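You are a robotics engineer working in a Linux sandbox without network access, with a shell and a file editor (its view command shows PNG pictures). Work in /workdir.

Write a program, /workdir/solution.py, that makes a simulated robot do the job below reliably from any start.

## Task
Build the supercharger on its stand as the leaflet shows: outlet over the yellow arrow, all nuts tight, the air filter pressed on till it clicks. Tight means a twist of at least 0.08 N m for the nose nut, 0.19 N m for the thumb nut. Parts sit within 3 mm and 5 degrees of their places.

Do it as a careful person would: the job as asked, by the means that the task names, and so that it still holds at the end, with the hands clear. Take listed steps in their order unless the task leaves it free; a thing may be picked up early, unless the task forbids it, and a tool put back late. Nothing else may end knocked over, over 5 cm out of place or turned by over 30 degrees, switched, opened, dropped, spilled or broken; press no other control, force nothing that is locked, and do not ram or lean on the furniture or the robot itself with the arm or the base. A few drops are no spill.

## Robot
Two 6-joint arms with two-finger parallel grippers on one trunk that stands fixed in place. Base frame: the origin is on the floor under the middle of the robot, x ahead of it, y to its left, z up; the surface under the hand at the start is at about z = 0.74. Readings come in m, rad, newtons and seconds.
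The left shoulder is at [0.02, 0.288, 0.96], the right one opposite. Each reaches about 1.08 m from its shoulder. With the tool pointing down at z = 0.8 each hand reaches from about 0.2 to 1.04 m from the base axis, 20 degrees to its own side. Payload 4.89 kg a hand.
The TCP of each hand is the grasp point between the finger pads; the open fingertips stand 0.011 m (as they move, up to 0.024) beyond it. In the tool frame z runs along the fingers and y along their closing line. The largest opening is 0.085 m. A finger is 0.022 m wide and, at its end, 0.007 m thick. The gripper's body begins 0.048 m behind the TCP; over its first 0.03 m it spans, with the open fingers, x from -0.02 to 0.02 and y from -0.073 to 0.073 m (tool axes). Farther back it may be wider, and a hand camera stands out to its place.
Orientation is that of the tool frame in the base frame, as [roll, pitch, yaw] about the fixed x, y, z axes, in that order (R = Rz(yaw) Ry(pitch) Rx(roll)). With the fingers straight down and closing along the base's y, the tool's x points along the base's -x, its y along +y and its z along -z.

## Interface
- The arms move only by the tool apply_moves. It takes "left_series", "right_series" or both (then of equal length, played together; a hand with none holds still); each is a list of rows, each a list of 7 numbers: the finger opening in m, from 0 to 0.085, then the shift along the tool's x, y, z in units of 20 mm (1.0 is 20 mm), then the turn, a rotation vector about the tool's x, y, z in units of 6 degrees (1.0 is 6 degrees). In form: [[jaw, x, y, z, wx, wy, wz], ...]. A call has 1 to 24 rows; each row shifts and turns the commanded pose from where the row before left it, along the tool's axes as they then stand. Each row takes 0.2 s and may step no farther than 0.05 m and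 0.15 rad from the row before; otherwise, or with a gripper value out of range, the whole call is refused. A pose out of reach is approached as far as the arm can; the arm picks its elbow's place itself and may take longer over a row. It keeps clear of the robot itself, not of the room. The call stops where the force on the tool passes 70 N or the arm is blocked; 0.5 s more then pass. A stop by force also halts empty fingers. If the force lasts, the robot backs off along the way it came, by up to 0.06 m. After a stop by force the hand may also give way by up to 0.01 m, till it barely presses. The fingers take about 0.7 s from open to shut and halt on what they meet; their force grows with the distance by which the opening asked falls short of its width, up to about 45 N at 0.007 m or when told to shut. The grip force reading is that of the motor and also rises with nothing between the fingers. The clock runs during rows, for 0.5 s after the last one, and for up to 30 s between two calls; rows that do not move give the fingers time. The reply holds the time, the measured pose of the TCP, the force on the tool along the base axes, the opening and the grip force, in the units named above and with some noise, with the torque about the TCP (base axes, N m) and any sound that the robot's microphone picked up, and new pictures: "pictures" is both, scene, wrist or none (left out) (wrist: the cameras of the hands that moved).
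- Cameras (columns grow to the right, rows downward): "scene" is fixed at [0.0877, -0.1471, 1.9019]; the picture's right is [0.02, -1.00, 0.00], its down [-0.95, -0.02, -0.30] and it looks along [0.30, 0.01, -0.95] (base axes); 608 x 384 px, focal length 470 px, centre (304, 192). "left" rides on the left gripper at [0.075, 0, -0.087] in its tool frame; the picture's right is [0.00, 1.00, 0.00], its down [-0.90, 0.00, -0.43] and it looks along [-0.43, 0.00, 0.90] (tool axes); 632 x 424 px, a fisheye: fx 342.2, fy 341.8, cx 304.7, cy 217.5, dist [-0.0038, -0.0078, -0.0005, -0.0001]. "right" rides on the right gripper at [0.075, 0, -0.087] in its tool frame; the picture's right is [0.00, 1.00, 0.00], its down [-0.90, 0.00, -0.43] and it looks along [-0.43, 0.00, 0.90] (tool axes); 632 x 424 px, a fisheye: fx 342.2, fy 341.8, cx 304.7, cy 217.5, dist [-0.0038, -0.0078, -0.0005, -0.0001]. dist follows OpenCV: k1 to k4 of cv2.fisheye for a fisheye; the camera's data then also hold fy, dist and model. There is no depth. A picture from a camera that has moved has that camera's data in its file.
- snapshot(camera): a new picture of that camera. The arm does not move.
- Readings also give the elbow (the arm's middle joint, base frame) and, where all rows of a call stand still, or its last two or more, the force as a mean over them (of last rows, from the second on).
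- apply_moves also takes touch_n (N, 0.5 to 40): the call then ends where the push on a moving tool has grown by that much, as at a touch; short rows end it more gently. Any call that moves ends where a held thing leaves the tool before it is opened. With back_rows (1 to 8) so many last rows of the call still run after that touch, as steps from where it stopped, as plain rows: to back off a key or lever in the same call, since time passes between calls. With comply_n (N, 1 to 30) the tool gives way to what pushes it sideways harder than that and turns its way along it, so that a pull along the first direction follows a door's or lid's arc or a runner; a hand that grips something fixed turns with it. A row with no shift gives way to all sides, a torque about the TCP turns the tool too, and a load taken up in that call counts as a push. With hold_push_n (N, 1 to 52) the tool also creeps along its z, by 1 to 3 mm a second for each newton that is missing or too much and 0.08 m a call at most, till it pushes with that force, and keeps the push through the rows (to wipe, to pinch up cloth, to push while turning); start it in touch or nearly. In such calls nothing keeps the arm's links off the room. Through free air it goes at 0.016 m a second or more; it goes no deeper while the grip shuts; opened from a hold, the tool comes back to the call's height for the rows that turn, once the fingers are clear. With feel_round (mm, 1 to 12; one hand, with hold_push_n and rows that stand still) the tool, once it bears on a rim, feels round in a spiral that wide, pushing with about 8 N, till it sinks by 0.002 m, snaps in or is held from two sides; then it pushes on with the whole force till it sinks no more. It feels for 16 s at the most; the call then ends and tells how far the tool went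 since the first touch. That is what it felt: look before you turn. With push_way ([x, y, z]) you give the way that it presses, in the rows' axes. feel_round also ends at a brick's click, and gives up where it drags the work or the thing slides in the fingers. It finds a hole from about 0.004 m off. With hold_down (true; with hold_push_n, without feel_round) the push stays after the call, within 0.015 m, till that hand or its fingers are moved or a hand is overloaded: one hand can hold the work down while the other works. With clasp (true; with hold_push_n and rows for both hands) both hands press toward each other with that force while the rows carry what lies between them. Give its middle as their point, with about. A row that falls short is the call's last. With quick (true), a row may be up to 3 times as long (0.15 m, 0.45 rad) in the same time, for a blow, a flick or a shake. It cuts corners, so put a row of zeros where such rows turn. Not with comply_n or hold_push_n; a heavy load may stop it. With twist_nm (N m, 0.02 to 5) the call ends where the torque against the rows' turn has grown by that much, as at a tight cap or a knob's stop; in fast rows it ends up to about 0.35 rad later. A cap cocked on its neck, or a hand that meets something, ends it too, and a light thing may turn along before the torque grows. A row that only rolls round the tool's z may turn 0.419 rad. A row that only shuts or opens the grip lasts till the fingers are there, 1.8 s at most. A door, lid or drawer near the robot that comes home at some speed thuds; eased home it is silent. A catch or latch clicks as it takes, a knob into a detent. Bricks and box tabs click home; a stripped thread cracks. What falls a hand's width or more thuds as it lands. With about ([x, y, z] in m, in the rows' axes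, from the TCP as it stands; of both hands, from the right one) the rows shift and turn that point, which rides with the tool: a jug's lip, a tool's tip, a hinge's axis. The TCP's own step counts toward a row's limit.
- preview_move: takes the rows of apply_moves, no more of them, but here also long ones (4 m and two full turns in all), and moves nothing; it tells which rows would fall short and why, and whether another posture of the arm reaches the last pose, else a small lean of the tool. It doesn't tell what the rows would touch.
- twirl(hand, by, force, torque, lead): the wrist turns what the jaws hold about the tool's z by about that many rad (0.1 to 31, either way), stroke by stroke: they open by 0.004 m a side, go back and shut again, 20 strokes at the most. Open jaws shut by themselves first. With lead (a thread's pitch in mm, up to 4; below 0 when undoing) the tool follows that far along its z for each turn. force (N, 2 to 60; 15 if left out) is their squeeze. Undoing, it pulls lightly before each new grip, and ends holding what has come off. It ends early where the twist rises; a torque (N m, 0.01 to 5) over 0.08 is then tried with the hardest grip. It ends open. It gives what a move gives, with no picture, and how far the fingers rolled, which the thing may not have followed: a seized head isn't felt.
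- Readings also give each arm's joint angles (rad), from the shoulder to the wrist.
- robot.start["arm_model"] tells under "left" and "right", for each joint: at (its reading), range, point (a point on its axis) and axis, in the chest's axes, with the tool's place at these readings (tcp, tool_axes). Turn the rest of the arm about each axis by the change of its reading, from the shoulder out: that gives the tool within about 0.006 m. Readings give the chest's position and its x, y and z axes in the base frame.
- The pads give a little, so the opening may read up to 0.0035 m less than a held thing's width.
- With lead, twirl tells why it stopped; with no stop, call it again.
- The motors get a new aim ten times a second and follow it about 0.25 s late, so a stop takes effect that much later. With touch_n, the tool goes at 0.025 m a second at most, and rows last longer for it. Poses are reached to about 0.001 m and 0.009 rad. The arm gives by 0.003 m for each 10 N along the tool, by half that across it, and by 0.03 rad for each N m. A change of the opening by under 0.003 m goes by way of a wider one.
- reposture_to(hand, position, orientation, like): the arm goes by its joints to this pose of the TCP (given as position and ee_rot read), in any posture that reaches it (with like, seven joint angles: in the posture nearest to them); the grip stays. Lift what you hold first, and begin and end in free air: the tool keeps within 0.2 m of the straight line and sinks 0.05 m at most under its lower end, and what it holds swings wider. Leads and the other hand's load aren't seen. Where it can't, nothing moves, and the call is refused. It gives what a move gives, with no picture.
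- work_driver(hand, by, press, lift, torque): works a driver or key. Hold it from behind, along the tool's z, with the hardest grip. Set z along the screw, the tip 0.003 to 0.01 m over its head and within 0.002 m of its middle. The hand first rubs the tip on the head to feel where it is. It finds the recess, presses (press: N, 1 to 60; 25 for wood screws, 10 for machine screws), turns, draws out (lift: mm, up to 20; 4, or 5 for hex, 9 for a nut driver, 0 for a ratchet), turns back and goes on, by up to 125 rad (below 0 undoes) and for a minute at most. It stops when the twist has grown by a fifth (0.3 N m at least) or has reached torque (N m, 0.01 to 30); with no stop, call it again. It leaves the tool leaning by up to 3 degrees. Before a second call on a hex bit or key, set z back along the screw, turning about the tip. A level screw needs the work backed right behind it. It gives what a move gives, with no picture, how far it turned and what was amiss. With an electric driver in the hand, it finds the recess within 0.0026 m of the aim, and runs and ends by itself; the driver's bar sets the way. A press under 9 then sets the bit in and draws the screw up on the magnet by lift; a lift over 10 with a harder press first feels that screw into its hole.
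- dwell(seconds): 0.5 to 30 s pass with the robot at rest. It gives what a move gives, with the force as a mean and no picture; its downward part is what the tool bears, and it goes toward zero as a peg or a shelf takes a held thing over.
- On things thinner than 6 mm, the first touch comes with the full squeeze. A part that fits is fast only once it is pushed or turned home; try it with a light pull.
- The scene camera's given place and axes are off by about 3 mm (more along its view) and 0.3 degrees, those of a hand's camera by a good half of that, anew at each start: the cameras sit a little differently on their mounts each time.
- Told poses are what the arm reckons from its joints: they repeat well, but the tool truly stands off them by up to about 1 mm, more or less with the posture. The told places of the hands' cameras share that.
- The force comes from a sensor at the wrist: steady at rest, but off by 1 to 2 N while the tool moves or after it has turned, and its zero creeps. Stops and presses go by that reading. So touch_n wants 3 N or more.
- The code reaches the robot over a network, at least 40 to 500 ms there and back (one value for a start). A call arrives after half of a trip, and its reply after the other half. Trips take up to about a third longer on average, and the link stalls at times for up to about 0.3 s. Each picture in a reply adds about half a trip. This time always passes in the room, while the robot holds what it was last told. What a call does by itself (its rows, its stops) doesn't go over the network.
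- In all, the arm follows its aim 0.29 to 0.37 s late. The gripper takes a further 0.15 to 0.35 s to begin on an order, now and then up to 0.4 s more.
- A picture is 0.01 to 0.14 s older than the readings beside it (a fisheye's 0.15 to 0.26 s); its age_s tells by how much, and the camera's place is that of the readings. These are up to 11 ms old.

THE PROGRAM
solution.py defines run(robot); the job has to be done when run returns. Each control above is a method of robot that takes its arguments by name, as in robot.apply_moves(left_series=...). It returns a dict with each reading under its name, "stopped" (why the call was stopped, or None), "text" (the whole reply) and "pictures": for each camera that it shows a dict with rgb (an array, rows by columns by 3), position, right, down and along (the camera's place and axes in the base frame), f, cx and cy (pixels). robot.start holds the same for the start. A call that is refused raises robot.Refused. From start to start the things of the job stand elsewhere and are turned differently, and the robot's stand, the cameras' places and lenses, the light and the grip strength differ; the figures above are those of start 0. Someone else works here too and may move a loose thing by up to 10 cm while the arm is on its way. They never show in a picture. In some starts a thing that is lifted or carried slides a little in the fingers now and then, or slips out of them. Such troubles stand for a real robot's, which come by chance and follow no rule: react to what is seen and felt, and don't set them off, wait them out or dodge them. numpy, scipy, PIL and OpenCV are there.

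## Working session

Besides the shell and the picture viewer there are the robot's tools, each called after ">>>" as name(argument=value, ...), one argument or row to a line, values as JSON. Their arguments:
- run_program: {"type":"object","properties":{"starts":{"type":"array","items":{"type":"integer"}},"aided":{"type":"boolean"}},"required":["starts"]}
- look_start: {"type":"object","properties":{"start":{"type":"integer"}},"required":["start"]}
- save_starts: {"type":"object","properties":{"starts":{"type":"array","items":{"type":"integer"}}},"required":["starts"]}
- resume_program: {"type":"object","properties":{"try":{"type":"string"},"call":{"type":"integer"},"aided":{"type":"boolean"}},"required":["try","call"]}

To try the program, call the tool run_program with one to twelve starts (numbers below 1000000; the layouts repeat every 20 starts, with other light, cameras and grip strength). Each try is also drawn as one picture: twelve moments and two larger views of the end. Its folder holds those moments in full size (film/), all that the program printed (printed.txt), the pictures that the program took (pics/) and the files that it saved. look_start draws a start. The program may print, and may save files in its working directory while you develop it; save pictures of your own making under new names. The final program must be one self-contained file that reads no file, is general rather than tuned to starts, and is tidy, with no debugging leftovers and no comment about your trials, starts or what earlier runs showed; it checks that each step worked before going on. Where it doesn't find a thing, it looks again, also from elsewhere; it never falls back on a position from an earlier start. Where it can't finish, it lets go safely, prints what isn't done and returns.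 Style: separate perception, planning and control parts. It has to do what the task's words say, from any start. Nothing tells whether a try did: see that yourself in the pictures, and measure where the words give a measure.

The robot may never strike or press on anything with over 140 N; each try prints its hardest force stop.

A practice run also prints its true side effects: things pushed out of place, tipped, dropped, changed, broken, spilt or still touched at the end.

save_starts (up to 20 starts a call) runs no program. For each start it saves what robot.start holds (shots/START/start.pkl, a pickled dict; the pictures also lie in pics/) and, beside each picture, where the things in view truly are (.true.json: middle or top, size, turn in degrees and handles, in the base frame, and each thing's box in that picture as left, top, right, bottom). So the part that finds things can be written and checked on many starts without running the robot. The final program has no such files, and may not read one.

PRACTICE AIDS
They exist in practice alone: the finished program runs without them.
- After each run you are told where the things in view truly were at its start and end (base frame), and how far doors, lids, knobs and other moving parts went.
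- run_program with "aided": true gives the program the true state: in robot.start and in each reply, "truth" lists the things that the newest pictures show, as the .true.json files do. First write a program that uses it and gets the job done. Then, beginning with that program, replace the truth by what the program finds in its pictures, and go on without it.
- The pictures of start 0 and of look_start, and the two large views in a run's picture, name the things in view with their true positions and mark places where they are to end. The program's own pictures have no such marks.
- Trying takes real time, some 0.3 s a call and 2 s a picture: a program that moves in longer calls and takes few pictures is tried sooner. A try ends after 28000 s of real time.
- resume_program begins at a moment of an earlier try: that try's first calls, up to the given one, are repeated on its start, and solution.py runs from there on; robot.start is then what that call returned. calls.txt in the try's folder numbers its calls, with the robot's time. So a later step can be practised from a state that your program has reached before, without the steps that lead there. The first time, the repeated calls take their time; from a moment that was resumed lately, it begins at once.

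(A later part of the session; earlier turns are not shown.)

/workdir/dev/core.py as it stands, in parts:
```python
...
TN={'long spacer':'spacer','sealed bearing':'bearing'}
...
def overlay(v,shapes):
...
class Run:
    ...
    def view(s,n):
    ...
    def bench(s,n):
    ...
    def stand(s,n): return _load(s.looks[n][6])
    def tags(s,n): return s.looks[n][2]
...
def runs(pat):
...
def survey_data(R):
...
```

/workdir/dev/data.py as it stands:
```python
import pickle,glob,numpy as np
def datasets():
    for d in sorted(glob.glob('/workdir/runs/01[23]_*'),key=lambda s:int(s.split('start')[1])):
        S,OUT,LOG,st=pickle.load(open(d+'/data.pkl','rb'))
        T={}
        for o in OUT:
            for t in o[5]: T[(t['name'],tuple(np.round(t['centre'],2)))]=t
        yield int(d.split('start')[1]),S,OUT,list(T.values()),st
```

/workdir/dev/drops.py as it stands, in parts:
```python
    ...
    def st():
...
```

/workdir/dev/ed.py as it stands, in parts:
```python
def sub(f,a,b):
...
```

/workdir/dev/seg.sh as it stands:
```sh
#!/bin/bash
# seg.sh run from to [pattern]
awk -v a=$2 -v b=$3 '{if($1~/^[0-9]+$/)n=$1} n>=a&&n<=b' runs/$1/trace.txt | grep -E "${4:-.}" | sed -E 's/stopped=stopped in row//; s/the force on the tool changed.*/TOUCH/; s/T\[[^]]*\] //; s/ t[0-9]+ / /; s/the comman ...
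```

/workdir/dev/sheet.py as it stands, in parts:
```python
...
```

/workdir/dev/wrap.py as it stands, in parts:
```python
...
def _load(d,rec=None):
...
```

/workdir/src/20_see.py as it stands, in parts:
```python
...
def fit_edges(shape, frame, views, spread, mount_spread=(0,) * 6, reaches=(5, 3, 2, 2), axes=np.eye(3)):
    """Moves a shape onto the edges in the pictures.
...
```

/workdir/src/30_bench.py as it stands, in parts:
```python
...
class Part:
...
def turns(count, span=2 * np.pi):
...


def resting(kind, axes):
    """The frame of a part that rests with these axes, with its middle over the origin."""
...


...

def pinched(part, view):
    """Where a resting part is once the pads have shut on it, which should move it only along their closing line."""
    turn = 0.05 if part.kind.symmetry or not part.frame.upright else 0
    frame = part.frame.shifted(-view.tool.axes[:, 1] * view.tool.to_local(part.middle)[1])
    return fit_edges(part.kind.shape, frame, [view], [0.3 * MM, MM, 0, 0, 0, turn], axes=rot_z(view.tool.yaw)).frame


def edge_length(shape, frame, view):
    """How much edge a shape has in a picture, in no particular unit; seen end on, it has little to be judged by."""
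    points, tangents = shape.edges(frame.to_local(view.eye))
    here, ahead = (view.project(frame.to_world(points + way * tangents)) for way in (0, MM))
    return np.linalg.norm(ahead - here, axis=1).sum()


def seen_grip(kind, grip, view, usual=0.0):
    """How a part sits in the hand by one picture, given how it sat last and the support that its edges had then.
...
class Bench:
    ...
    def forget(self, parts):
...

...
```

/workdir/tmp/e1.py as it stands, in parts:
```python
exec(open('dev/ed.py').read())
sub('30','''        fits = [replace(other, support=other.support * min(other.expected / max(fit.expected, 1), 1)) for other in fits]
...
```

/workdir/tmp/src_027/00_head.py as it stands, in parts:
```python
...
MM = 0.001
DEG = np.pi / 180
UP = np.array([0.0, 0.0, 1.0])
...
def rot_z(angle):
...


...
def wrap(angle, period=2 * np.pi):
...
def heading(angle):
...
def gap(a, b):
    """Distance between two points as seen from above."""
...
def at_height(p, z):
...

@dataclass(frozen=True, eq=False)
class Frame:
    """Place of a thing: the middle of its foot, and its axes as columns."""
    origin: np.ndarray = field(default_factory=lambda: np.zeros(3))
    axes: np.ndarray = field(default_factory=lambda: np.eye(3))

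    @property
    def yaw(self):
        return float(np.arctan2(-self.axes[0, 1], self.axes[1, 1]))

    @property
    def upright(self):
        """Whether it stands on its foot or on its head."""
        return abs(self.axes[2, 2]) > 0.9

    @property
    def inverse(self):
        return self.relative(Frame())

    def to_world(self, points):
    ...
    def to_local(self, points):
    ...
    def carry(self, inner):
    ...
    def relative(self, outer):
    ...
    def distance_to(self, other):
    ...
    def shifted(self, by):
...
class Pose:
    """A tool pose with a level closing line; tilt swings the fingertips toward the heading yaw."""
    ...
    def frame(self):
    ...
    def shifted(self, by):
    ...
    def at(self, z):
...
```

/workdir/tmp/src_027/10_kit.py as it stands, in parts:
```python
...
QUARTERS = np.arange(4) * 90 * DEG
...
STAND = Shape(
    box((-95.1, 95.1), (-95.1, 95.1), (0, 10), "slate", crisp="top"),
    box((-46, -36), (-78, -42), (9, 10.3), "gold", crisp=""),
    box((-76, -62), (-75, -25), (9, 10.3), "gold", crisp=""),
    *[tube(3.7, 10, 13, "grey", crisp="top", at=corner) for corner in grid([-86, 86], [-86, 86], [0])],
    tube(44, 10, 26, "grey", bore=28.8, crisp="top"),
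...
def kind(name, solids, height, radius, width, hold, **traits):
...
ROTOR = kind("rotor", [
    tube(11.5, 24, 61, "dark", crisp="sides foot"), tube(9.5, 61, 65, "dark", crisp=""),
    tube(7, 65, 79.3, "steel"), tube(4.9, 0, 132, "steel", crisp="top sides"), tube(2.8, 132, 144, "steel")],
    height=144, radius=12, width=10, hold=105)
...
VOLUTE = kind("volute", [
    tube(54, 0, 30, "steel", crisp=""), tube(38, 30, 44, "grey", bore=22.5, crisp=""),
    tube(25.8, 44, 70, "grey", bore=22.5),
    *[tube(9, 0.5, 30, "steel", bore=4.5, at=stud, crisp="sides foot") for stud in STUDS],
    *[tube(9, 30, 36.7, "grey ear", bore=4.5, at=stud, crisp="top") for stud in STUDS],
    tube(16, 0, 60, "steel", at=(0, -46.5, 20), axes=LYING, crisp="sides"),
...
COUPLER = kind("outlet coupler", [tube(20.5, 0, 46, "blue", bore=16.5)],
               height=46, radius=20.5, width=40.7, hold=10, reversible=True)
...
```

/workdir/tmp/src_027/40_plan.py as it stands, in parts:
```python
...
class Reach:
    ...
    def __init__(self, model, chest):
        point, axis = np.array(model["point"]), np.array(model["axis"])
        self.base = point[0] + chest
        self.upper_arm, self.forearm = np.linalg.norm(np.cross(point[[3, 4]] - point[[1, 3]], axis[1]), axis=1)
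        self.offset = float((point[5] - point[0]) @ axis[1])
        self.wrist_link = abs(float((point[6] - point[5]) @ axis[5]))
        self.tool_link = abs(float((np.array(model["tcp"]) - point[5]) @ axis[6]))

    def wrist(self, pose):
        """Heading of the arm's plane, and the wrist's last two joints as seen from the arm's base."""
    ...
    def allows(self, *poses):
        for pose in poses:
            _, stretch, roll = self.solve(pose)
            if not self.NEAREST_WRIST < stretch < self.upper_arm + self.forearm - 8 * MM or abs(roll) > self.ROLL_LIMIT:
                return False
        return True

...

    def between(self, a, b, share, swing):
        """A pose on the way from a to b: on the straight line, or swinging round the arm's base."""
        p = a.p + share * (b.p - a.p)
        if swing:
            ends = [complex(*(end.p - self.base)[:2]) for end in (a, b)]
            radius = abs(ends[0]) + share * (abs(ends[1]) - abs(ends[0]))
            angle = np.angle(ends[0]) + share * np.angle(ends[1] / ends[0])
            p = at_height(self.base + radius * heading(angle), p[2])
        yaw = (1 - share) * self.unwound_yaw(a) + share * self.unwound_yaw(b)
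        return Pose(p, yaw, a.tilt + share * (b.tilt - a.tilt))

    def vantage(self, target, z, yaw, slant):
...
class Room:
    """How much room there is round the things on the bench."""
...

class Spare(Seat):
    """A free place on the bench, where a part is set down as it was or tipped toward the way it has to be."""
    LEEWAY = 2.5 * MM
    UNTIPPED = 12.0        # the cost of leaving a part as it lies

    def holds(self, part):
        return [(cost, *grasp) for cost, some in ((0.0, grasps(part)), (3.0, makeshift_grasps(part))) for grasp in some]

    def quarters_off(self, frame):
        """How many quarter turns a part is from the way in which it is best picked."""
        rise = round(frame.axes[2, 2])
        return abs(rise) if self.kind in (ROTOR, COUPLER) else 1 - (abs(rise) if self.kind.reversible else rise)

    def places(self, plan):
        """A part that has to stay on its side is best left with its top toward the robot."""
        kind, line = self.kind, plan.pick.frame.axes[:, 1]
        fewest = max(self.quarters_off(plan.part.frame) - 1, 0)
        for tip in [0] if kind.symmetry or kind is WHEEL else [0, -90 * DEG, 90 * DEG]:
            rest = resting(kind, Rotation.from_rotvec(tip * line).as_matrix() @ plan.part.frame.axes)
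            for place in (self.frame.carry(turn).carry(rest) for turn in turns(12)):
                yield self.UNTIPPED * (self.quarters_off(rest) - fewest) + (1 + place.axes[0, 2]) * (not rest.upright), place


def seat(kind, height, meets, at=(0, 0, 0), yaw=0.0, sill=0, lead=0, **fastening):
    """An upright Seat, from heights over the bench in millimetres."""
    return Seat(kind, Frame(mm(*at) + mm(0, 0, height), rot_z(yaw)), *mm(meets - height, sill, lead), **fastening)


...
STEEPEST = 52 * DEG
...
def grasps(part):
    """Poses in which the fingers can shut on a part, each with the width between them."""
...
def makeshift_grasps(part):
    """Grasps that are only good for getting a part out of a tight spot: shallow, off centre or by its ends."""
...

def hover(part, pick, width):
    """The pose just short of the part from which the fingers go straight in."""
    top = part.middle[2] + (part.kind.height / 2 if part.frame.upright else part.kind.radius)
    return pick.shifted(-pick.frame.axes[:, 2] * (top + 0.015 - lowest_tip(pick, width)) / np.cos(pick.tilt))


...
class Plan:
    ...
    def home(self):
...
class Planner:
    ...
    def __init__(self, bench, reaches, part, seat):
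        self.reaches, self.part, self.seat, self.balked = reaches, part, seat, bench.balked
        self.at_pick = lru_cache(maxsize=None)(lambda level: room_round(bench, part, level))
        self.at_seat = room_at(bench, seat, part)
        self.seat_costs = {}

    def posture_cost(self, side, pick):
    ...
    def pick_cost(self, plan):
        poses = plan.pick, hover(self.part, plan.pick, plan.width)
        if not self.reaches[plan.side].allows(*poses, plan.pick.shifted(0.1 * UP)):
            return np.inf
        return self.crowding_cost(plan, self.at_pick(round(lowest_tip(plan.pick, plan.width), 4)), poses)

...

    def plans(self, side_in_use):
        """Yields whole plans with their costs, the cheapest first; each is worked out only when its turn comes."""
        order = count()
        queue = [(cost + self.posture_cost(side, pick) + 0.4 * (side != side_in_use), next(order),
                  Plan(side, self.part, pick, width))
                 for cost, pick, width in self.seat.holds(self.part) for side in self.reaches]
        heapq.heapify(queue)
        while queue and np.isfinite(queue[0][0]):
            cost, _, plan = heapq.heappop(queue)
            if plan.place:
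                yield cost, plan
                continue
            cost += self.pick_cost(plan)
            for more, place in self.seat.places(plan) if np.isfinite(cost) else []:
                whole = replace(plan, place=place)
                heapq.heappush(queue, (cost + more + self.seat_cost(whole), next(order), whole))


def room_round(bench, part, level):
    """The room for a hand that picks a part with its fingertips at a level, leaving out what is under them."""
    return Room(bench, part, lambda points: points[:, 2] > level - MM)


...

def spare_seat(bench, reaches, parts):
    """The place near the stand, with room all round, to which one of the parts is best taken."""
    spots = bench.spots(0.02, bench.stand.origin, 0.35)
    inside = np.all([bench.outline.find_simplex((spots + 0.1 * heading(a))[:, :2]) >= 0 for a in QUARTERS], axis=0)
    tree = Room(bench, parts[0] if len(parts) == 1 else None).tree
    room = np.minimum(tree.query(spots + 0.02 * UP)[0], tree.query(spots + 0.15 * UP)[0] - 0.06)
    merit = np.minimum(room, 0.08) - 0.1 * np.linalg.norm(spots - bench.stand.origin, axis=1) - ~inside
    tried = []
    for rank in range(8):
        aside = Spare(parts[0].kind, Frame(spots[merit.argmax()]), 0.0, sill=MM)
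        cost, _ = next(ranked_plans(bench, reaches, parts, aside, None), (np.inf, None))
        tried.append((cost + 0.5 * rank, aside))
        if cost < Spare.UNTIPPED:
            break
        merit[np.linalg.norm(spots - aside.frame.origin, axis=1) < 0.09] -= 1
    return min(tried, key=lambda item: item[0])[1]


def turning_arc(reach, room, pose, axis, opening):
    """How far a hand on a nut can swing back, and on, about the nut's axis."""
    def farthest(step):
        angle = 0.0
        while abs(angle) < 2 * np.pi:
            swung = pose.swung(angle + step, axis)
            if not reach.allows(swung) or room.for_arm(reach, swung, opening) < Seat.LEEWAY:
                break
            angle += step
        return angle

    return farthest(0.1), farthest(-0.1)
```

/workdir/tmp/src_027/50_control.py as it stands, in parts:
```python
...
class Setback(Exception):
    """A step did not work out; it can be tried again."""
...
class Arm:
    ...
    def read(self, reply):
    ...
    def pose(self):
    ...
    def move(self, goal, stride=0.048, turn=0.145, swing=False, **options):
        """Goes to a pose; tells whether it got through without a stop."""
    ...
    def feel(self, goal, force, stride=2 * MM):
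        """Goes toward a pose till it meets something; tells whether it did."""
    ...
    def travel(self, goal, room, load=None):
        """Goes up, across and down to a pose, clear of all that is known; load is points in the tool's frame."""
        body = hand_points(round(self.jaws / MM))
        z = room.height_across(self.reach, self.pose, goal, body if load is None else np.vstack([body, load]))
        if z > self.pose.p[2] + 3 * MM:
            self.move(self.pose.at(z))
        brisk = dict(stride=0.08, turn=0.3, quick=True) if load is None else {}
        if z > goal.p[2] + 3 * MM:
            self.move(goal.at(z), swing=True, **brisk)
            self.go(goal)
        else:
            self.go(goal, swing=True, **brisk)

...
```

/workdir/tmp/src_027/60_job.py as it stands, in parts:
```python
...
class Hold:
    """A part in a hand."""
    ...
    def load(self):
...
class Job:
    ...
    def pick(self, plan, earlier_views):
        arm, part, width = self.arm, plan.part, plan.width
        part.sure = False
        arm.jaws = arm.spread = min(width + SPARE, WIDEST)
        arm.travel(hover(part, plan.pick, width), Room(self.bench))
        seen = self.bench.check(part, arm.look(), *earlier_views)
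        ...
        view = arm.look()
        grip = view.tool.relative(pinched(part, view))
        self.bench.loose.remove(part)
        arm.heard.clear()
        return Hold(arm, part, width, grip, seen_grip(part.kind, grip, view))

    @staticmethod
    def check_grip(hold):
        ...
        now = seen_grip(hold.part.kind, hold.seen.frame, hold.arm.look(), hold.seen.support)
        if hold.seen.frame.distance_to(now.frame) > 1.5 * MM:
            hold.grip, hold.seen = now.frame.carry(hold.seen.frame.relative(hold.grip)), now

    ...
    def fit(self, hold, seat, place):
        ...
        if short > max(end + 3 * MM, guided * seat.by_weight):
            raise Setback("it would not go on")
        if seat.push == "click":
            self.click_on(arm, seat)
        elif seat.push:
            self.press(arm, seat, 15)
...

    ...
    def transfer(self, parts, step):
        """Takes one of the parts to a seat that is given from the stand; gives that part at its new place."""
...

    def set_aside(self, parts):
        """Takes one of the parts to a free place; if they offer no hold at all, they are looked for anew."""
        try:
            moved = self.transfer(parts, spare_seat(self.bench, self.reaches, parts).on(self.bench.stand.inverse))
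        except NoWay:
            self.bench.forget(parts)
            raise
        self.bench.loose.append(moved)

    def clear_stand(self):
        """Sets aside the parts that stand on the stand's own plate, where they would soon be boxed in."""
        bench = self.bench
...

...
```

```bash
cd /workdir; cat > tmp/t.py <<'E'
exec(open('dev/core.py').read())
import collections
for pat in ('022','025'):
  for R in runs(pat):
    s0=pickle.load(open(R.d+'/start.pkl','rb')); ro=[t for t in s0['truth'] if t['name']=='rotor'][0]
    S=np.array(ro['centre'])+(-.085,-.165,0)
    acc=collections.defaultdict(list)
    for n in sorted(R.grips):
        k,g0,g1=R.grips[n]
        if R.tags(n)[1]=='pick' or k in (VOLUTE,COUPLER): continue
        tool=_load(R.looks[n][3]); st=R.stand(n); off=(st.origin-S)*[1,1,0]
        m=tool.carry(g0).to_world(UP*k.height/2)
        t=[t for t in R.calls[n][4].get('truth',[]) if TN.get(t['name'],t['name'])==k.name]
        t=min(t,key=lambda t:np.linalg.norm(t['centre']-m),default=None)
        if not t or gap(t['centre'],m)>.006: continue
        e=(t['centre']+off-m)@rot_z(tool.yaw)*1e3; y=g0.to_world(UP*k.height/2)[1]*1e3
        acc[R.looks[n][1]].append((y*np.sign(tool.axes[:,1]@rot_z(tool.yaw)[:,1]),e[1],e[0]))
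    for s,a in acc.items():
        a=np.array(a)
        if len(a)>2: print(R.name,s[0],len(a),'grip y %.2f sd %.2f  true-believed y %.2f sd %.2f  x %.2f sd %.2f'%(a[:,0].mean(),a[:,0].std(),a[:,1].mean(),a[:,1].std(),a[:,2].mean(),a[:,2].std()))
E
python3 tmp/t.py
```

```text
022_start0 l 7 grip y 0.18 sd 0.19  true-believed y 0.14 sd 0.21  x -0.16 sd 0.58
022_start0 r 7 grip y 0.11 sd 0.27  true-believed y 0.26 sd 0.17  x -0.56 sd 0.28
022_start10 l 13 grip y -0.09 sd 0.26  true-believed y -0.01 sd 0.37  x -0.34 sd 0.42
022_start11 l 5 grip y 0.20 sd 0.29  true-believed y -0.13 sd 0.40  x -0.14 sd 0.59
022_start12 l 12 grip y -0.20 sd 0.14  true-believed y -0.56 sd 0.30  x -0.25 sd 0.70
022_start14 l 11 grip y 0.22 sd 0.20  true-believed y 0.09 sd 0.34  x -0.31 sd 0.83
022_start14 r 3 grip y 0.65 sd 0.22  true-believed y -0.44 sd 0.23  x -1.06 sd 0.56
022_start15 l 5 grip y -0.11 sd 0.18  true-believed y -0.09 sd 0.46  x 0.21 sd 0.40
022_start18 l 6 grip y -0.14 sd 0.12  true-believed y 0.09 sd 0.24  x -0.11 sd 1.32
022_start3 l 4 grip y -0.00 sd 0.11  true-believed y -0.22 sd 0.29  x -0.26 sd 0.60
022_start6 l 10 grip y -0.34 sd 0.34  true-believed y -0.28 sd 0.32  x -0.12 sd 0.52
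022_start6 r 4 grip y -0.59 sd 0.10  true-believed y -0.40 sd 0.29  x 0.25 sd 0.72
022_start7 l 8 grip y -0.24 sd 0.13  true-believed y -0.36 sd 0.40  x -0.23 sd 0.59
025_start13 l 9 grip y 0.03 sd 0.14  true-believed y 0.13 sd 0.42  x -0.41 sd 0.56
025_start13 r 5 grip y 0.47 sd 0.12  true-believed y 0.07 sd 0.46  x -0.39 sd 0.21
025_start35 l 6 grip y 0.02 sd 0.17  true-believed y -0.06 sd 0.39  x 0.21 sd 0.38
025_start36 l 10 grip y -0.46 sd 0.23  true-believed y 0.04 sd 0.27  x -0.24 sd 0.40
025_start36 r 4 grip y -0.07 sd 0.09  true-believed y -0.37 sd 0.27  x -0.04 sd 0.10
025_start9 l 10 grip y 0.02 sd 0.18  true-believed y -0.48 sd 0.37  x 0.06 sd 0.48
025_start9 r 3 grip y -0.34 sd 0.38  true-believed y 0.30 sd 0.55  x -1.26 sd 0.15
```

```bash
cd /workdir; cat > tmp/t.py <<'E'
exec(open('dev/core.py').read())
for pat in ('022','025','026','027'):
  for R in runs(pat):
    s0=pickle.load(open(R.d+'/start.pkl','rb')); ro=[t for t in s0['truth'] if t['name']=='rotor']
    if not ro: continue
    S=np.array(ro[0]['centre'])+(-.085,-.165,0); out=R.name.ljust(12)
    j=_load(pickle.load(open(R.d+'/ck00.pkl','rb'))[1])
    for s,a in j.arms.items():
        out+=' | %s st %s %+.2f m %s %s'%(s[0],((a.stand.origin-at_height(S,.74))*1e3).round(1),wrap(a.stand.yaw)/DEG,(a.mount.origin*1e3).round(1),(Rotation.from_matrix(a.mount.axes).as_rotvec()/DEG).round(2))
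    print(out)
R=Run('027_start18'); j,T,V=survey_data(R); ns=[m for m in sorted(R.looks)][:len(V)]
V=[v for v,m in zip(V,ns) if R.looks[m][1]=='right'][2:]
cv2.imwrite('tmp/a.png',np.vstack([np.hstack([overlay(v,[(STAND,j.arms['right'].stand)]) for v in V[i:i+2]]) for i in (0,2)]))
E
rm -f tmp/a.png; python3 tmp/t.py
```

```text
022_start0   | r st [-0.6  0.4  0. ] -0.31 m [0.  1.1 2.9] [ 0.1   0.01 -0.02] | l st [-0.3  0.   0. ] -0.08 m [ 0.3 -1.9  0.8] [-0.21  0.01 -0.02]
022_start10  | r st [0.6 1.1 0. ] -0.11 m [0.4 0.8 0.9] [ 0.01  0.25 -0.01] | l st [ 0.5 -0.2 -0. ] -0.12 m [-2.1  0.5 -2. ] [-0.02 -0.04 -0.03]
022_start11  | r st [-0.9  0.2 -0. ] +0.10 m [-2.1 -0.3 -0.6] [-0.09 -0.04 -0.  ] | l st [-0.6 -0.2 -0. ] -0.04 m [ 1.2 -0.1 -2. ] [-0.05  0.17  0.02]
022_start12  | r st [-0.7 -1.2 -0. ] +0.06 m [ 1.1 -1.  -5.2] [-0.    0.04 -0.04] | l st [-0.9 -1.3 -0. ] +0.20 m [-0.7  0.2  3.2] [-0.06  0.14  0.06]
022_start14  | r st [-0.5  0.6 -0. ] +0.13 m [ 1.4  0.9 -2.8] [ 0.14 -0.09 -0.03] | l st [-0.8  0.2 -0. ] -0.01 m [ 0.8  0.5 -2.6] [-0.05  0.15 -0.  ]
022_start15  | r st [ 0.3 -0.5 -0. ] -0.24 m [ 1.1  1.  -0.7] [-0.01  0.08  0.03] | l st [ 0.2  0.1 -0. ] +0.14 m [-1.3 -0.1 -3.2] [-0.02 -0.02  0.  ]
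022_start16  | r st [ 0.7  0.4 -0. ] -0.13 m [ 1.6 -0.1 -2.5] [0.16 0.09 0.04] | l st [ 0.1 -0.5 -0. ] +0.16 m [-1.5  1.  -1.6] [-0.03  0.14  0.02]
022_start18  | r st [-0.1  0.7  0. ] -0.30 m [1.3 0.  3. ] [-0.03 -0.04  0.04] | l st [0.2 0.1 0. ] -0.20 m [-0.1  2.2  1.5] [ 0.26  0.05 -0.04]
022_start19  | r st [ 1.  -0.2  0. ] +0.05 m [ 0.1 -1.5  1.2] [ 0.03 -0.1  -0.03] | l st [ 0.7 -0.5  0. ] +0.07 m [-0.6  0.8  0.2] [ 0.01  0.   -0.05]
022_start3   | r st [ 1.4 -0.2 -0. ] +0.10 m [-1.1  0.1  0.1] [ 0.16  0.   -0.03] | l st [ 0.2  0.  -0. ] -0.05 m [ 0.4  1.8 -1.3] [-0.11  0.19  0.03]
022_start6   | r st [ 0.6 -0.6  0. ] +0.01 m [-2.3  1.7  3.1] [0.07 0.04 0.03] | l st [ 0.1 -0.5 -0. ] +0.12 m [-2.2  0.2 -4. ] [0.01 0.06 0.02]
022_start7   | r st [ 0.6 -1.2  0. ] -0.05 m [-3.7  0.8  3.3] [-0.07  0.17  0.05] | l st [ 0.1 -0.8  0. ] -0.08 m [-0.2  1.5 -0.2] [0.13 0.11 0.02]
025_start1   | r st [ 0.6 -0.3  0. ] -0.12 m [1.5 0.3 0.9] [-0.16  0.03  0.  ] | l st [ 0.2 -0.7  0. ] -0.05 m [-0.3  0.7  0.8] [ 0.36 -0.1  -0.02]
025_start13  | r st [-0.4  0.8 -0. ] +0.26 m [-0.2 -0.3 -2.2] [0.04 0.12 0.  ] | l st [-0.3 -0.3 -0. ] -0.02 m [ 0.2  1.7 -0.4] [0.06 0.28 0.  ]
025_start17  | r st [ 0.1 -0.5  0. ] +0.01 m [0.5 2.3 2.4] [0.1  0.07 0.01] | l st [-0.1 -0.5 -0. ] -0.20 m [ 1.2  0.9 -2.9] [-0.03 -0.05  0.02]
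025_start23  | r st [0.2 1.6 0. ] -0.12 m [-0.3 -1.3 -0.5] [-0.01 -0.06  0.  ] | l st [0.7 0.4 0. ] -0.03 m [2.5 0.1 1.1] [0.05 0.17 0.03]
025_start31  | r st [0.9 0.1 0. ] -0.10 m [ 0.6 -0.4  1.4] [-0.17  0.16  0.05] | l st [ 0.5 -0.4 -0. ] -0.12 m [ 0.   0.1 -1.8] [0.01 0.13 0.01]
025_start35  | r st [-0.7  0.4 -0. ] -0.19 m [-0.9 -1.  -1.4] [-0.08  0.1   0.01] | l st [ 0.6 -0.4 -0. ] -0.11 m [-0.1 -0.4 -2.6] [0.09 0.01 0.01]
025_start36  | r st [ 1.1 -1.  -0. ] +0.05 m [ 0.2  1.  -1. ] [-0.04  0.07  0.02] | l st [-0.  -0.5 -0. ] +0.18 m [-1.8  0.3 -1.5] [-0.08  0.34  0.03]
025_start9   | r st [ 1.3 -0.   0. ] -0.07 m [-1.5  0.9  2.4] [0.33 0.09 0.03] | l st [ 1.  -1.2  0. ] +0.39 m [-1.5  0.4  1.3] [-0.1   0.11  0.05]
026_start1   | r st [ 0.6 -0.2  0. ] -0.11 m [1.4 0.3 0.8] [-0.17  0.05  0.01] | l st [ 0.5 -0.8  0. ] -0.02 m [-1.  -0.5  0.6] [ 0.18 -0.03 -0.03]
026_start4   | r st [ 0.2 -0.1  0. ] -0.13 m [2.7 0.1 0.5] [-0.18  0.11 -0.04] | l st [0.7 0.2 0. ] -0.12 m [-1.5  0.4  0.4] [ 0.12 -0.06 -0.01]
026_start5   | r st [-0.5 -0.5 -0. ] +0.09 m [-2.   0.1 -1.6] [-0.06  0.07  0.02] | l st [-1.  -1.2 -0. ] +0.25 m [-0.3  3.  -0.8] [0.06 0.02 0.01]
026_start8   | r st [ 0.7 -0.  -0. ] -0.05 m [-0.8  0.3 -2.7] [ 0.07 -0.06 -0.03] | l st [ 0.6 -0.  -0. ] -0.01 m [ 1.2  0.3 -1.3] [0.07 0.14 0.04]
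027_start12  | r st [-0.7 -1.2 -0. ] +0.13 m [ 1.2 -0.9 -4.9] [ 0.02  0.02 -0.06] | l st [-0.7 -1.3 -0. ] +0.15 m [-0.6  0.7  3.2] [0.05 0.09 0.08]
027_start18  | r st [-0.1  0.7  0. ] -0.26 m [ 1.3 -0.   2.8] [-0.03 -0.02  0.05] | l st [ 0.2 -0.   0. ] -0.23 m [0.3 1.5 1.9] [ 0.12 -0.05 -0.04]
027_start4   | r st [ 0.2 -0.2  0. ] -0.14 m [3.1 0.1 0.3] [-0.17 -0.   -0.02] | l st [0.7 0.2 0. ] -0.09 m [-1.8  0.6  0.4] [ 0.21  0.03 -0.03]
027_start7   | r st [ 0.6 -1.3  0. ] -0.04 m [-3.6  0.6  3.4] [-0.08  0.11  0.06] | l st [ 0.1 -0.7  0. ] -0.06 m [-0.1  1.8 -0.1] [0.21 0.07 0.02]
```

View /workdir/tmp/a.png

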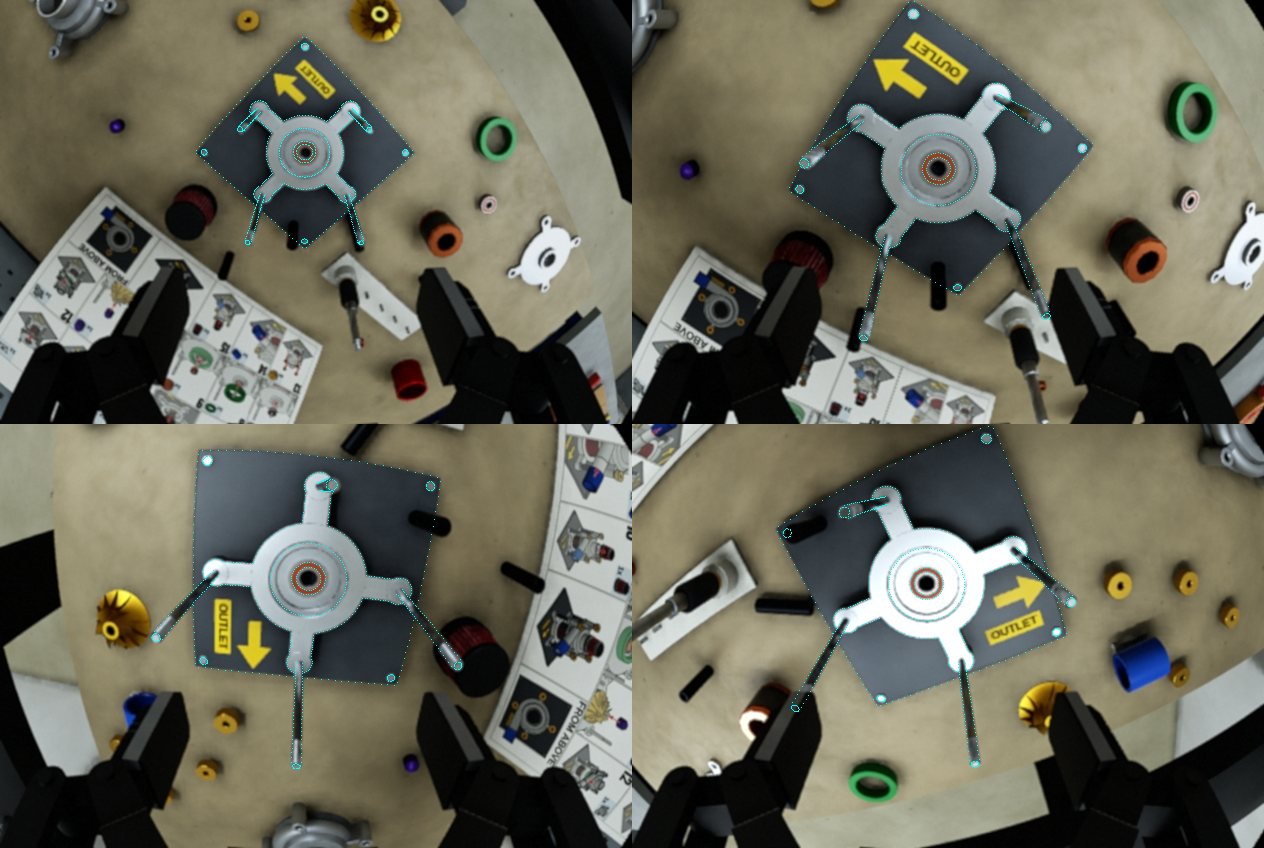

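```bash
cd /workdir; for d in runs/022* runs/025*; do echo -n "$(basename $d): "; awk '/plan rotor/{f=1} f&&/feel_round/{printf "FR "} f&&/slid rotor|seating rotor|PRINT/{printf "%s | ", $0} /== done 1 /{print $NF, $(NF-4),$(NF-3),$(NF-2); exit}' $d/trace.txt | sed -E 's/ +/ /g' | cut -c1-260; echo; done | grep .; grep -h PERCH runs/027*/trace.txt | cut -c1-220; dev/seg.sh 022_start16 1 90 'slide_on|feel_round' | cut -c1-330 | head -20
```

```text
022_start0: FR slid rotor short 5.0 end 0.0 | seating rotor 0.91 -0.6 | 0 -0. -0. ]
022_start10: FR slid rotor short -0.5 end 0.0 | seating rotor 0.82 -0.1 | 0 0.2 0. ]
022_start11:  slid rotor short 7.3 end 0.0 | seating rotor 0.65 +0.3 | 1 -1.8 7. ]
022_start12:  slid rotor short 8.7 end 0.0 | seating rotor 0.90 -0.5 | 0 1.3 0. ]
022_start14:  slid rotor short 7.3 end 0.0 | seating rotor 0.71 +2.6 | 1 1.8 7. ]
022_start15: FR slid rotor short -0.9 end 0.0 | seating rotor 0.80 -1.0 | 0 -0.1 0. ]
022_start16:  slid rotor short 7.7 end 0.0 | seating rotor 0.46 -0.1 | seating rotor 0.40 +0.5 | seating rotor 0.38 +0.2 | seating rotor 0.36 -0.7 | seating rotor 0.38 +0.4 | seating rotor 0.32 +0.1 | seating rotor 0.26 -0.1 | seating rotor 0.31 -0.4 | PRINT rotor: it fell
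022_start18: FR slid rotor short -0.4 end 0.0 | seating rotor 0.88 +1.3 | 0 -0.1 -0. ]
022_start19:  PRINT rotor: it slipped out of the fingers | PRINT rotor: no way to take it to its place | PRINT rotor: no way to take it to its place | PRINT rotor: no way to take it to its place | PRINT rotor: no way to take it to its place | PRINT Stopped: the rotor could
022_start3: FR slid rotor short -0.9 end 0.0 | seating rotor 0.89 +0.2 | 0 -0. 0. ]
022_start6:  slid rotor short 7.4 end 0.0 | seating rotor 0.63 +1.5 | 4 -2.5 7. ]
022_start7: FR slid rotor short -1.2 end 0.0 | seating rotor 0.89 +0.1 | 0 0.8 -0. ]
025_start1: FR slid rotor short -0.6 end 0.0 | seating rotor 0.83 +0.3 | 0 0.7 -0. ]
025_start13: FR slid rotor short -1.3 end 0.0 | seating rotor 0.86 +0.3 | 0 0.3 0. ]
025_start17: 
025_start23: 
025_start31: 
025_start35: FR slid rotor short -0.9 end 0.0 | seating rotor 0.85 -0.7 | 0 0.4 0. ]
025_start36: FR FR slid rotor short -2.6 end 0.0 | seating rotor 0.80 +0.6 | 0 0.5 0. ]
025_start9: FR slid rotor short -1.7 end 0.0 | seating rotor 0.81 +0.0 | 0 1.2 -0. ]
## PERCH z 6.4 6.4 off 0 released [0.7 1.3 0. ] tilt 0
## PERCH z 4.3 4.3 off 4 released [0.7 1.3 0. ] tilt 0
## PERCH z 4.0 4.0 off 7 released [0.7 1.3 0. ] tilt 0
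## PERCH z 3.8 3.8 off 0 released [0.7 1.3 0. ] tilt 0
## PERCH z 2.8 2.8 off 4 released [0.7 1.3 0. ] tilt 0
## PERCH z 4.3 4.3 off 7 released [0.7 1.3 0. ] tilt 0
## PERCH z 4.0 4.0 off 0 released [0.7 1.3 0. ] tilt 0
## PERCH z 3.9 3.9 off 4 released [0.7 1.3 0. ] tilt 0
## PERCH z 3.8 3.8 off 7 released [0.7 1.3 0. ] tilt 0
## PERCH z 6.7 6.9 off 0 released [-0.2  0.  -0. ] tilt 0
## PERCH z 3.5 3.5 off 4 released [-0.2  0.  -0. ] tilt 0
## PERCH z 3.8 3.8 off 7 released [-0.2  0.  -0. ] tilt 0
## PERCH z 4.3 4.3 off 0 released [-0.2  0.  -0. ] tilt 0
## PERCH z 3.9 3.9 off 4 released [-0.2  0.  -0. ] tilt 0
## PERCH z 4.1 4.1 off 7 released [-0.2  0.  -0. ] tilt 0
## PERCH z 4.4 4.4 off 0 released [-0.2  0.  -0. ] tilt 0
## PERCH z 4.5 4.5 off 4 released [-0.2  0.  -0. ] tilt 0
## PERCH z 3.8 3.8 off 7 released [-0.2  0.  -0. ] tilt 0
## PERCH z 6.2 6.2 off 0 released [-0.7 -1.2  7. ] tilt 0 | shut [-0.7 -0.2  6. ] open [-0.7 -0.2 -0. ] 0
## PERCH z 4.2 4.2 off 4 released [-0.7 -0.2 -0. ] tilt 0
## PERCH z 4.2 4.2 off 7 released [-0.7 -0.2 -0. ] tilt 0
## PERCH z 3.9 3.9 off 0 released [-0.7 -0.2 -0. ] tilt 0
## PERCH z 4.1 4.1 off 4 released [-0.7 -0.2 -0. ] tilt 0
## PERCH z 4.0 4.0 off 7 released [-0.7 -0.2 -0. ] tilt 0
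## PERCH z 4.2 4.2 off 0 released [-0.7 -0.2 -0. ] tilt 0
## PERCH z 4.1 4.1 off 4 released [-0.7 -0.2 -0. ] tilt 0
## PERCH z 3.6 3.6 off 7 released [-0.7 -0.2 -0. ] tilt 0
## PERCH z 6.5 6.8 off 0 released [-0.1  0.7 -0. ] tilt 0
## PERCH z 3.8 3.8 off 4 released [-0.1  0.7 -0. ] tilt 0
## PERCH z 4.2 4.2 off 7 released [-0.1  0.7 -0. ] tilt 0
## PERCH z 3.4 3.4 off 0 released [-0.1  0.7 -0. ] tilt 0
## PERCH z 3.9 3.9 off 4 released [-0.1  0.7 -0. ] tilt 0
## PERCH z 3.7 3.7 off 7 released [-0.1  0.7 -0. ] tilt 0
## PERCH z 4.1 4.1 off 0 released [-0.1  0.7 -0. ] tilt 0
## PERCH z 3.9 3.9 off 4 released [-0.1  0.7 -0. ] tilt 0
## PERCH z 3.4 3.4 off 7 released [-0.1  0.7 -0. ] tilt 0
54 move<feel<slide_on l n10 p[490.5 -99.9 879.6] F[ 0.5 -0.2 -1.8] o10.0
55 move<feel<slide_on l n1 p[ 490.6 -100.1 879.3] F[-0.5 0.1 3.5] o10.0
56 move<feel<slide_on l n1 p[ 490.6 -100.1 879.3] F[-0.6 0. 3.3] o10.0
57 move<feel<slide_on l n1 p[ 490.6 -100.1 879.3] F[-0.6 0.2 3.2] o10.0
58 move<feel<slide_on l n1 p[ 490.6 -100.1 879.3] F[-0.4 0. 3.3] o10.0
59 move<feel<slide_on l n1 p[ 490.6 -100.1 879.3] F[-0.7 0.1 3.3] o10.0
60 move<feel<slide_on l n1 p[ 490.6 -100.2 879.3] F[-0.5 -0.1 3.4] o10.0
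61 move<feel<slide_on l n1 p[ 490.6 -100.2 879.3] F[-0.7 0.1 3.2] o10.0
62 move<feel<slide_on l n1 p[ 490.6 -100.2 879.3] F[-0.5 0. 3.2] o10.0
63 move<feel<slide_on l n1 p[ 490.6 -100.2 879.3] F[-0.5 0. 3.3] o10.0
64 move<feel<slide_on l n1 p[ 490.6 -100.2 879.3] F[-0.5 0. 3.3] o10.0
65 move<feel<slide_on l n1 p[ 490.6 -100.2 879.3] F[-0.5 -0.2 3.4] o10.0
```

```bash
cd /workdir; cat > tmp/t.py <<'E'
exec(open('dev/core.py').read())
import re
for pat in ('022','025'):
  for R in runs(pat):
    tr=open(R.d+'/trace.txt').read().split('\n')
    for n,name,tags,k,r in R.log:
        if k.get('feel_round'):
            s='left' if 'left_series' in k else 'right'; p=R.calls[n-1][4]
            i=[i for i,l in enumerate(tr) if l.startswith('%d '%n)][0]; kind=[l for l in tr[:i] if 'plan' in l][-1].split()[1:3]
            d=(np.array(r[s+'_position'])-p[s+'_position'])*1e3
            print(R.name[2:],n,*kind,d.round(1),'%.0fs'%(r['time_s']-p['time_s']),str(r.get('stopped'))[:60],[str(v)[:110] for a,v in r.items() if 'feel' in a or 'felt' in a])
E
python3 tmp/t.py | cut -c1-220
```

```text
2_start0 57 rotor left [-1.6 -4.7 -1.5] 18s None []
2_start0 158 spacer left [  2.1  -1.  -79.8] 11s None []
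2_start10 61 rotor left [ 2.4  1.3 -6.7] 9s stopped in row 2 (left hand): it sank and bears again, or is []
2_start11 93 stator left [-0.5  2.3 -0.3] 17s None []
2_start11 178 spacer left [  1.   -0.9 -80.6] 14s None []
2_start12 165 spacer left [  3.4  -1.9 -80.1] 14s None []
2_start14 91 stator left [ 1.7 -0.5 -0.4] 17s None []
2_start15 60 rotor left [ 1.  -4.7 -7.3] 14s stopped in row 2 (left hand): it sank and bears again, or is []
2_start18 59 rotor left [ 2.   1.7 -6.7] 9s stopped in row 2 (left hand): it sank and bears again, or is []
2_start3 57 rotor left [-3.3 -3.3 -7.1] 16s stopped in row 2 (left hand): it sank and bears again, or is []
2_start6 92 stator left [-2.4 -5.6 -0.8] 17s None []
2_start7 59 rotor left [-1.2 -4.  -7.5] 13s stopped in row 2 (left hand): it sank and bears again, or is []
5_start1 87 rotor left [ 4.6 -1.3 -6.9] 13s stopped in row 2 (left hand): it sank and bears again, or is []
5_start13 57 rotor left [ 1.9  3.  -8.7] 18s None []
5_start13 253 back plate [  1.1  -0.8 -62.3] 8s stopped in row 2 (left hand): it sank and bears again, or is []
5_start35 113 rotor left [ 2.1  2.2 -7.2] 14s stopped in row 2 (left hand): it sank and bears again, or is []
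5_start36 60 rotor left [ 4.4 -1.7 -1.7] 17s None []
5_start36 62 rotor left [-0.5  1.8 -8.3] 18s None []
5_start36 495 thumb nut [-0.6  0.7 -9.8] 7s stopped in row 2 (right hand): it sank and bears again, or i []
5_start9 58 rotor left [-0.7  2.8 -7.9] 10s stopped in row 2 (left hand): it sank and bears again, or is []
5_start9 453 volute right [  9.6  -0.2 -19. ] 5s stopped in row 2 (right hand): it sank and bears again, or i []
5_start9 455 volute right [-3.8 -0.2 -8.5] 3s stopped in row 2 (right hand): it sank and bears again, or i []
```

```bash
cd /workdir; cat > tmp/e2.py <<'E'
exec(open('dev/ed.py').read())
between('30','def pinched(','def edge_length(','''def centred(part, tool):
    """The frame of a part once the pads have pushed it to midway between them."""
    return part.frame.shifted(-tool.axes[:, 1] * tool.to_local(part.middle)[1])


def pinched(part, view):
    """A resting part as the hand's camera shows it once the pads have shut on it, which may have turned it a little."""
    turn = 0.05 if part.kind.symmetry or not part.frame.upright else 0
    spread = [0.3 * MM, MM, 0, 0, 0, turn]
    return Part(part.kind, fit_edges(part.kind.shape, centred(part, view.tool), [view], spread, axes=rot_z(view.tool.yaw)).frame)


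''')
sub('60','''        grip = view.tool.relative(pinched(part, view))
        self.bench.loose.remove(part)
        arm.heard.clear()
        return Hold(arm, part, width, grip, seen_grip(part.kind, grip, view))
''','''        held = pinched(part, view)
        self.bench.loose.remove(part)
        arm.heard.clear()
        return Hold(arm, part, width, view.tool.relative(centred(held, view.tool)),
                    seen_grip(part.kind, view.tool.relative(held.frame), view))
''')
sub('60','''        if hold.seen.frame.distance_to(now.frame) > 1.5 * MM:''','''        if hold.seen.frame.distance_to(now.frame) > 1.5 * MM and now.support > 0.45:''')
sub('60','''            raise Setback("it would not go on")
''','''            raise Setback("it would not go on")
        if short > end + 3 * MM:
            arm.feel(home.shifted(short * seat.way_out), 8)
''')
# reach
sub('40','''        self.tool_link = abs(float((np.array(model["tcp"]) - point[5]) @ axis[6]))
''','''        self.tool_link = abs(float((np.array(model["tcp"]) - point[5]) @ axis[6]))
        self.stretches = np.array([self.NEAREST_WRIST, self.upper_arm + self.forearm - 8 * MM])
''')
sub('40','''            if not self.NEAREST_WRIST < stretch < self.upper_arm + self.forearm - 8 * MM or abs(roll) > self.ROLL_LIMIT:
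''','''            if not self.stretches[0] < stretch < self.stretches[1] or abs(roll) > self.ROLL_LIMIT:
''')
sub('40','''    def between(self, a, b, share, swing):
        """A pose on the way from a to b: on the straight line, or swinging round the arm's base."""
''','''    def within(self, pose):
        """A pose drawn in or pushed out on the level, as far as it takes to be in reach."""
        bearing, wrist, _ = self.wrist(pose)
        out, limits = wrist @ heading(bearing), np.sqrt(np.maximum(self.stretches ** 2 - wrist[2] ** 2, 0))
        return pose.shifted((np.clip(out, *limits) - out) * heading(bearing))

    def between(self, a, b, share, swing):
        """A pose on the way from a to b: on the straight line, or swinging round the arm's base within reach."""
''')
sub('40','''        return Pose(p, yaw, a.tilt + share * (b.tilt - a.tilt))
''','''        pose = Pose(p, yaw, a.tilt + share * (b.tilt - a.tilt))
        return self.within(pose) if swing else pose
''')
sub('50','''            self.move(self.pose.at(z))
        brisk''','''            self.move(self.pose.at(z), swing=True)
        brisk''')
# spare
between('40','class Spare(Seat):','def seat(kind','''@dataclass(frozen=True, eq=False)
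class Spare(Seat):
    """Free places on the bench, where a part is set down as it was, or else tipped toward the way it has to be."""
    spots: tuple = ()      # in the seat's frame, the best first
    tipping: bool = False
    LEEWAY = 2.5 * MM

    def holds(self, part):
        return [(cost, pick, width) for cost, some in ((0.0, grasps(part)), (3.0, makeshift_grasps(part)))
                for pick, width in some if not self.tipping or tips_toward_use(part, pick)]

    def places(self, plan):
        rest = resting(self.kind, tipped(plan.part, plan.pick) if self.tipping else plan.part.frame.axes)
        return [(0.5 * rank, self.frame.carry(turn.shifted(spot)).carry(rest))
                for rank, spot in enumerate(self.spots) for turn in turns(12)]


''')
sub('40','''def hover(part, pick, width):''','''def tipped(part, pick):
    """The axes of a part after a quarter turn, in which the hand goes from leaning one way to leaning the other."""
    line, along = pick.frame.axes.T[1:]
    return Rotation.from_rotvec(np.copysign(90 * DEG, np.cross(along, -UP) @ line) * line).as_matrix() @ part.frame.axes


def tips_toward_use(part, pick):
    """Whether a grasp can tip a part a quarter turn nearer to the way in which it is best picked for its seat."""
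    def quarters_off(axes):
        rise = round(axes[2, 2])
        return abs(rise) if part.kind in (ROTOR, COUPLER) else 1 - (abs(rise) if part.kind.reversible else rise)

    return abs(pick.tilt) > 90 * DEG - STEEPEST and quarters_off(tipped(part, pick)) < quarters_off(part.frame.axes)


def hover(part, pick, width):''')
sub('40','''        poses = plan.pick, hover(self.part, plan.pick, plan.width)''','''        poses = plan.pick, hover(plan.part, plan.pick, plan.width)''')
sub('40','''        self.seat_costs = {}
''','''        self.seat_costs, self.onward_costs = {}, {}
''')
between('40','    def plans(self, side_in_use):','def room_round(','''    def onward_cost(self, plan):
        """For a part that is left on its side: the cost of the grasp with which it can be stood up from there."""
        left = Part(self.part.kind, plan.place)
        if left.frame.upright or left.kind is COUPLER:
            return 0.0
        key = tuple(np.round([*left.middle * 100, *left.frame.axes[:, 2] * 10]))
        if key not in self.onward_costs:
            self.onward_costs[key] = min(
                self.pick_cost(Plan(side, left, pick, width)) for pick, width in grasps(left) for side in self.reaches
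                if np.isclose(abs(pick.tilt), 45 * DEG) and (left.kind.reversible or tipped(left, pick)[2, 2] > 0))
        return self.onward_costs[key]

    def plans(self, side_in_use):
        """Yields whole plans with their costs, the cheapest first; each cost is worked out only when its turn comes."""
        order, stages = count(), [self.pick_cost, self.seat_cost, self.onward_cost]
        queue = [(cost + self.posture_cost(side, pick) + 0.4 * (side != side_in_use), next(order), 0,
                  Plan(side, self.part, pick, width))
                 for cost, pick, width in self.seat.holds(self.part) for side in self.reaches]
        heapq.heapify(queue)
        while queue:
            cost, _, stage, plan = heapq.heappop(queue)
            if stage == len(stages):
                yield cost, plan
                continue
            cost += stages[stage](plan)
            if np.isfinite(cost):
                for more, place in [(0.0, plan.place)] if plan.place else self.seat.places(plan):
                    heapq.heappush(queue, (cost + more, next(order), stage + 1, replace(plan, place=place)))


''')
between('40','def spare_seat(','def turning_arc(','''def spare_seat(bench, parts):
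    """Places near the stand with room all round, to which one of the parts can be taken; given from the stand."""
    spots = bench.spots(0.02, bench.stand.origin, 0.35)
    inside = np.all([bench.outline.find_simplex((spots + 0.1 * heading(a))[:, :2]) >= 0 for a in QUARTERS], axis=0)
    spots = spots[inside & (spots[:, 2] == bench.top)]
    tree = Room(bench, parts[0] if len(parts) == 1 else None).tree
    room = np.minimum(tree.query(spots + 0.02 * UP)[0], tree.query(spots + 0.15 * UP)[0] - 0.06)
    merit = np.minimum(room, 0.08) - 0.1 * np.linalg.norm(spots - bench.stand.origin, axis=1)
    best = []
    for _ in range(8):
        best.append(bench.stand.to_local(spots[merit.argmax()]))
        merit[np.linalg.norm(spots - spots[merit.argmax()], axis=1) < 0.07] -= 1
    return Spare(parts[0].kind, Frame(best[0]), 0.0, sill=MM, spots=tuple(best - best[0]))


''')
between('60','    def set_aside(self','    def clear_stand(','''    def set_aside(self, parts):
        """Takes one of the parts to a free place; if they offer no hold at all, they are looked for anew."""
        spare = spare_seat(self.bench, parts)
        for tipping in (True, False):
            with suppress(NoWay):
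                self.bench.loose.append(self.transfer(parts, replace(spare, tipping=tipping)))
                return
        self.bench.forget(parts)
        raise Setback("it offers no hold")

''')
E
python3 tmp/e2.py; sed -n 1,30p src/00_head.py; cat tmp/d8.py
```

```text
"""Builds the supercharger on its stand, in the order of the leaflet.

Sections: geometry, the kit, perception, planning, control, the job.
Lengths are in metres and angles in radians unless a name says otherwise.
"""
import heapq
from copy import copy
from dataclasses import dataclass, field, replace
from functools import cached_property, lru_cache
from itertools import count, cycle, islice

import cv2
import numpy as np
from scipy.optimize import least_squares
from scipy.spatial import Delaunay, cKDTree
from scipy.spatial.transform import Rotation

# ======================================================================
# Geometry
# ======================================================================

MM = 0.001
DEG = np.pi / 180
UP = np.array([0.0, 0.0, 1.0])
LEVERS = np.repeat([1, 0.05], 3)        # a turn counts as the shift that it makes 5 cm out
FINGERS_DOWN = np.diag([-1.0, 1.0, -1.0])


def rot_z(angle):
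    c, s = np.cos(angle), np.sin(angle)
exec(open("dev/core.py").read())
R=Run('025_start36'); B=R.bench(max(R.looks)); j=_load(pickle.load(open(R.d+'/ck00.pkl','rb'))[1]); reaches=reaches_of(R)
B.loose=[p for p in B.loose if p.kind is not THUMB_NUT or not p.frame.upright]
def show(p,step):
    for i in range(4):
        t=time.time(); pl=next(ranked_plans(B,reaches,[p],step.on(B.stand),"right"),(0,None))[1]
        if pl: print('   direct tilt %.0f>%.0f'%(pl.pick.tilt/DEG,pl.home.tilt/DEG),'%.1fs'%(time.time()-t)); return
        s=spare_seat(B,reaches,[p]); pl=next(ranked_plans(B,reaches,[p],s,"right"),(0,None))[1]
        if not pl: print('   NO WAY %.1fs'%(time.time()-t)); return
        print('   aside',s.frame.origin,'w %.0f tilt %.0f>%.0f'%(pl.width*1e3,pl.pick.tilt/DEG,pl.home.tilt/DEG),'tip %.1f'%((lowest_tip(pl.pick,pl.width)-B.top)*1e3),'short %.1f'%(shortfall(s,pl.home,pl.width)*1e3),'axis',pl.place.axes[:,2],'%.1fs'%(time.time()-t)); p.frame=pl.place
p=[p for p in B.loose if p.kind is THUMB_NUT][0]; print('nut at plate'); show(p,LEAFLET_STEPS[17]); B.loose.remove(p)
seated=B.seated
for i,axes in ((17,HEADFIRST),(19,HEADFIRST)):
    st=LEAFLET_STEPS[i]; B.seated=seated[:i]; B.loose=[]; p=Part(st.kind,resting(st.kind,rot_z(1.)@axes).shifted(B.stand.origin+[0,-.25,0])); B.loose=[p]; print(st.kind.name,axes[2,2].round()); show(p,st)
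```

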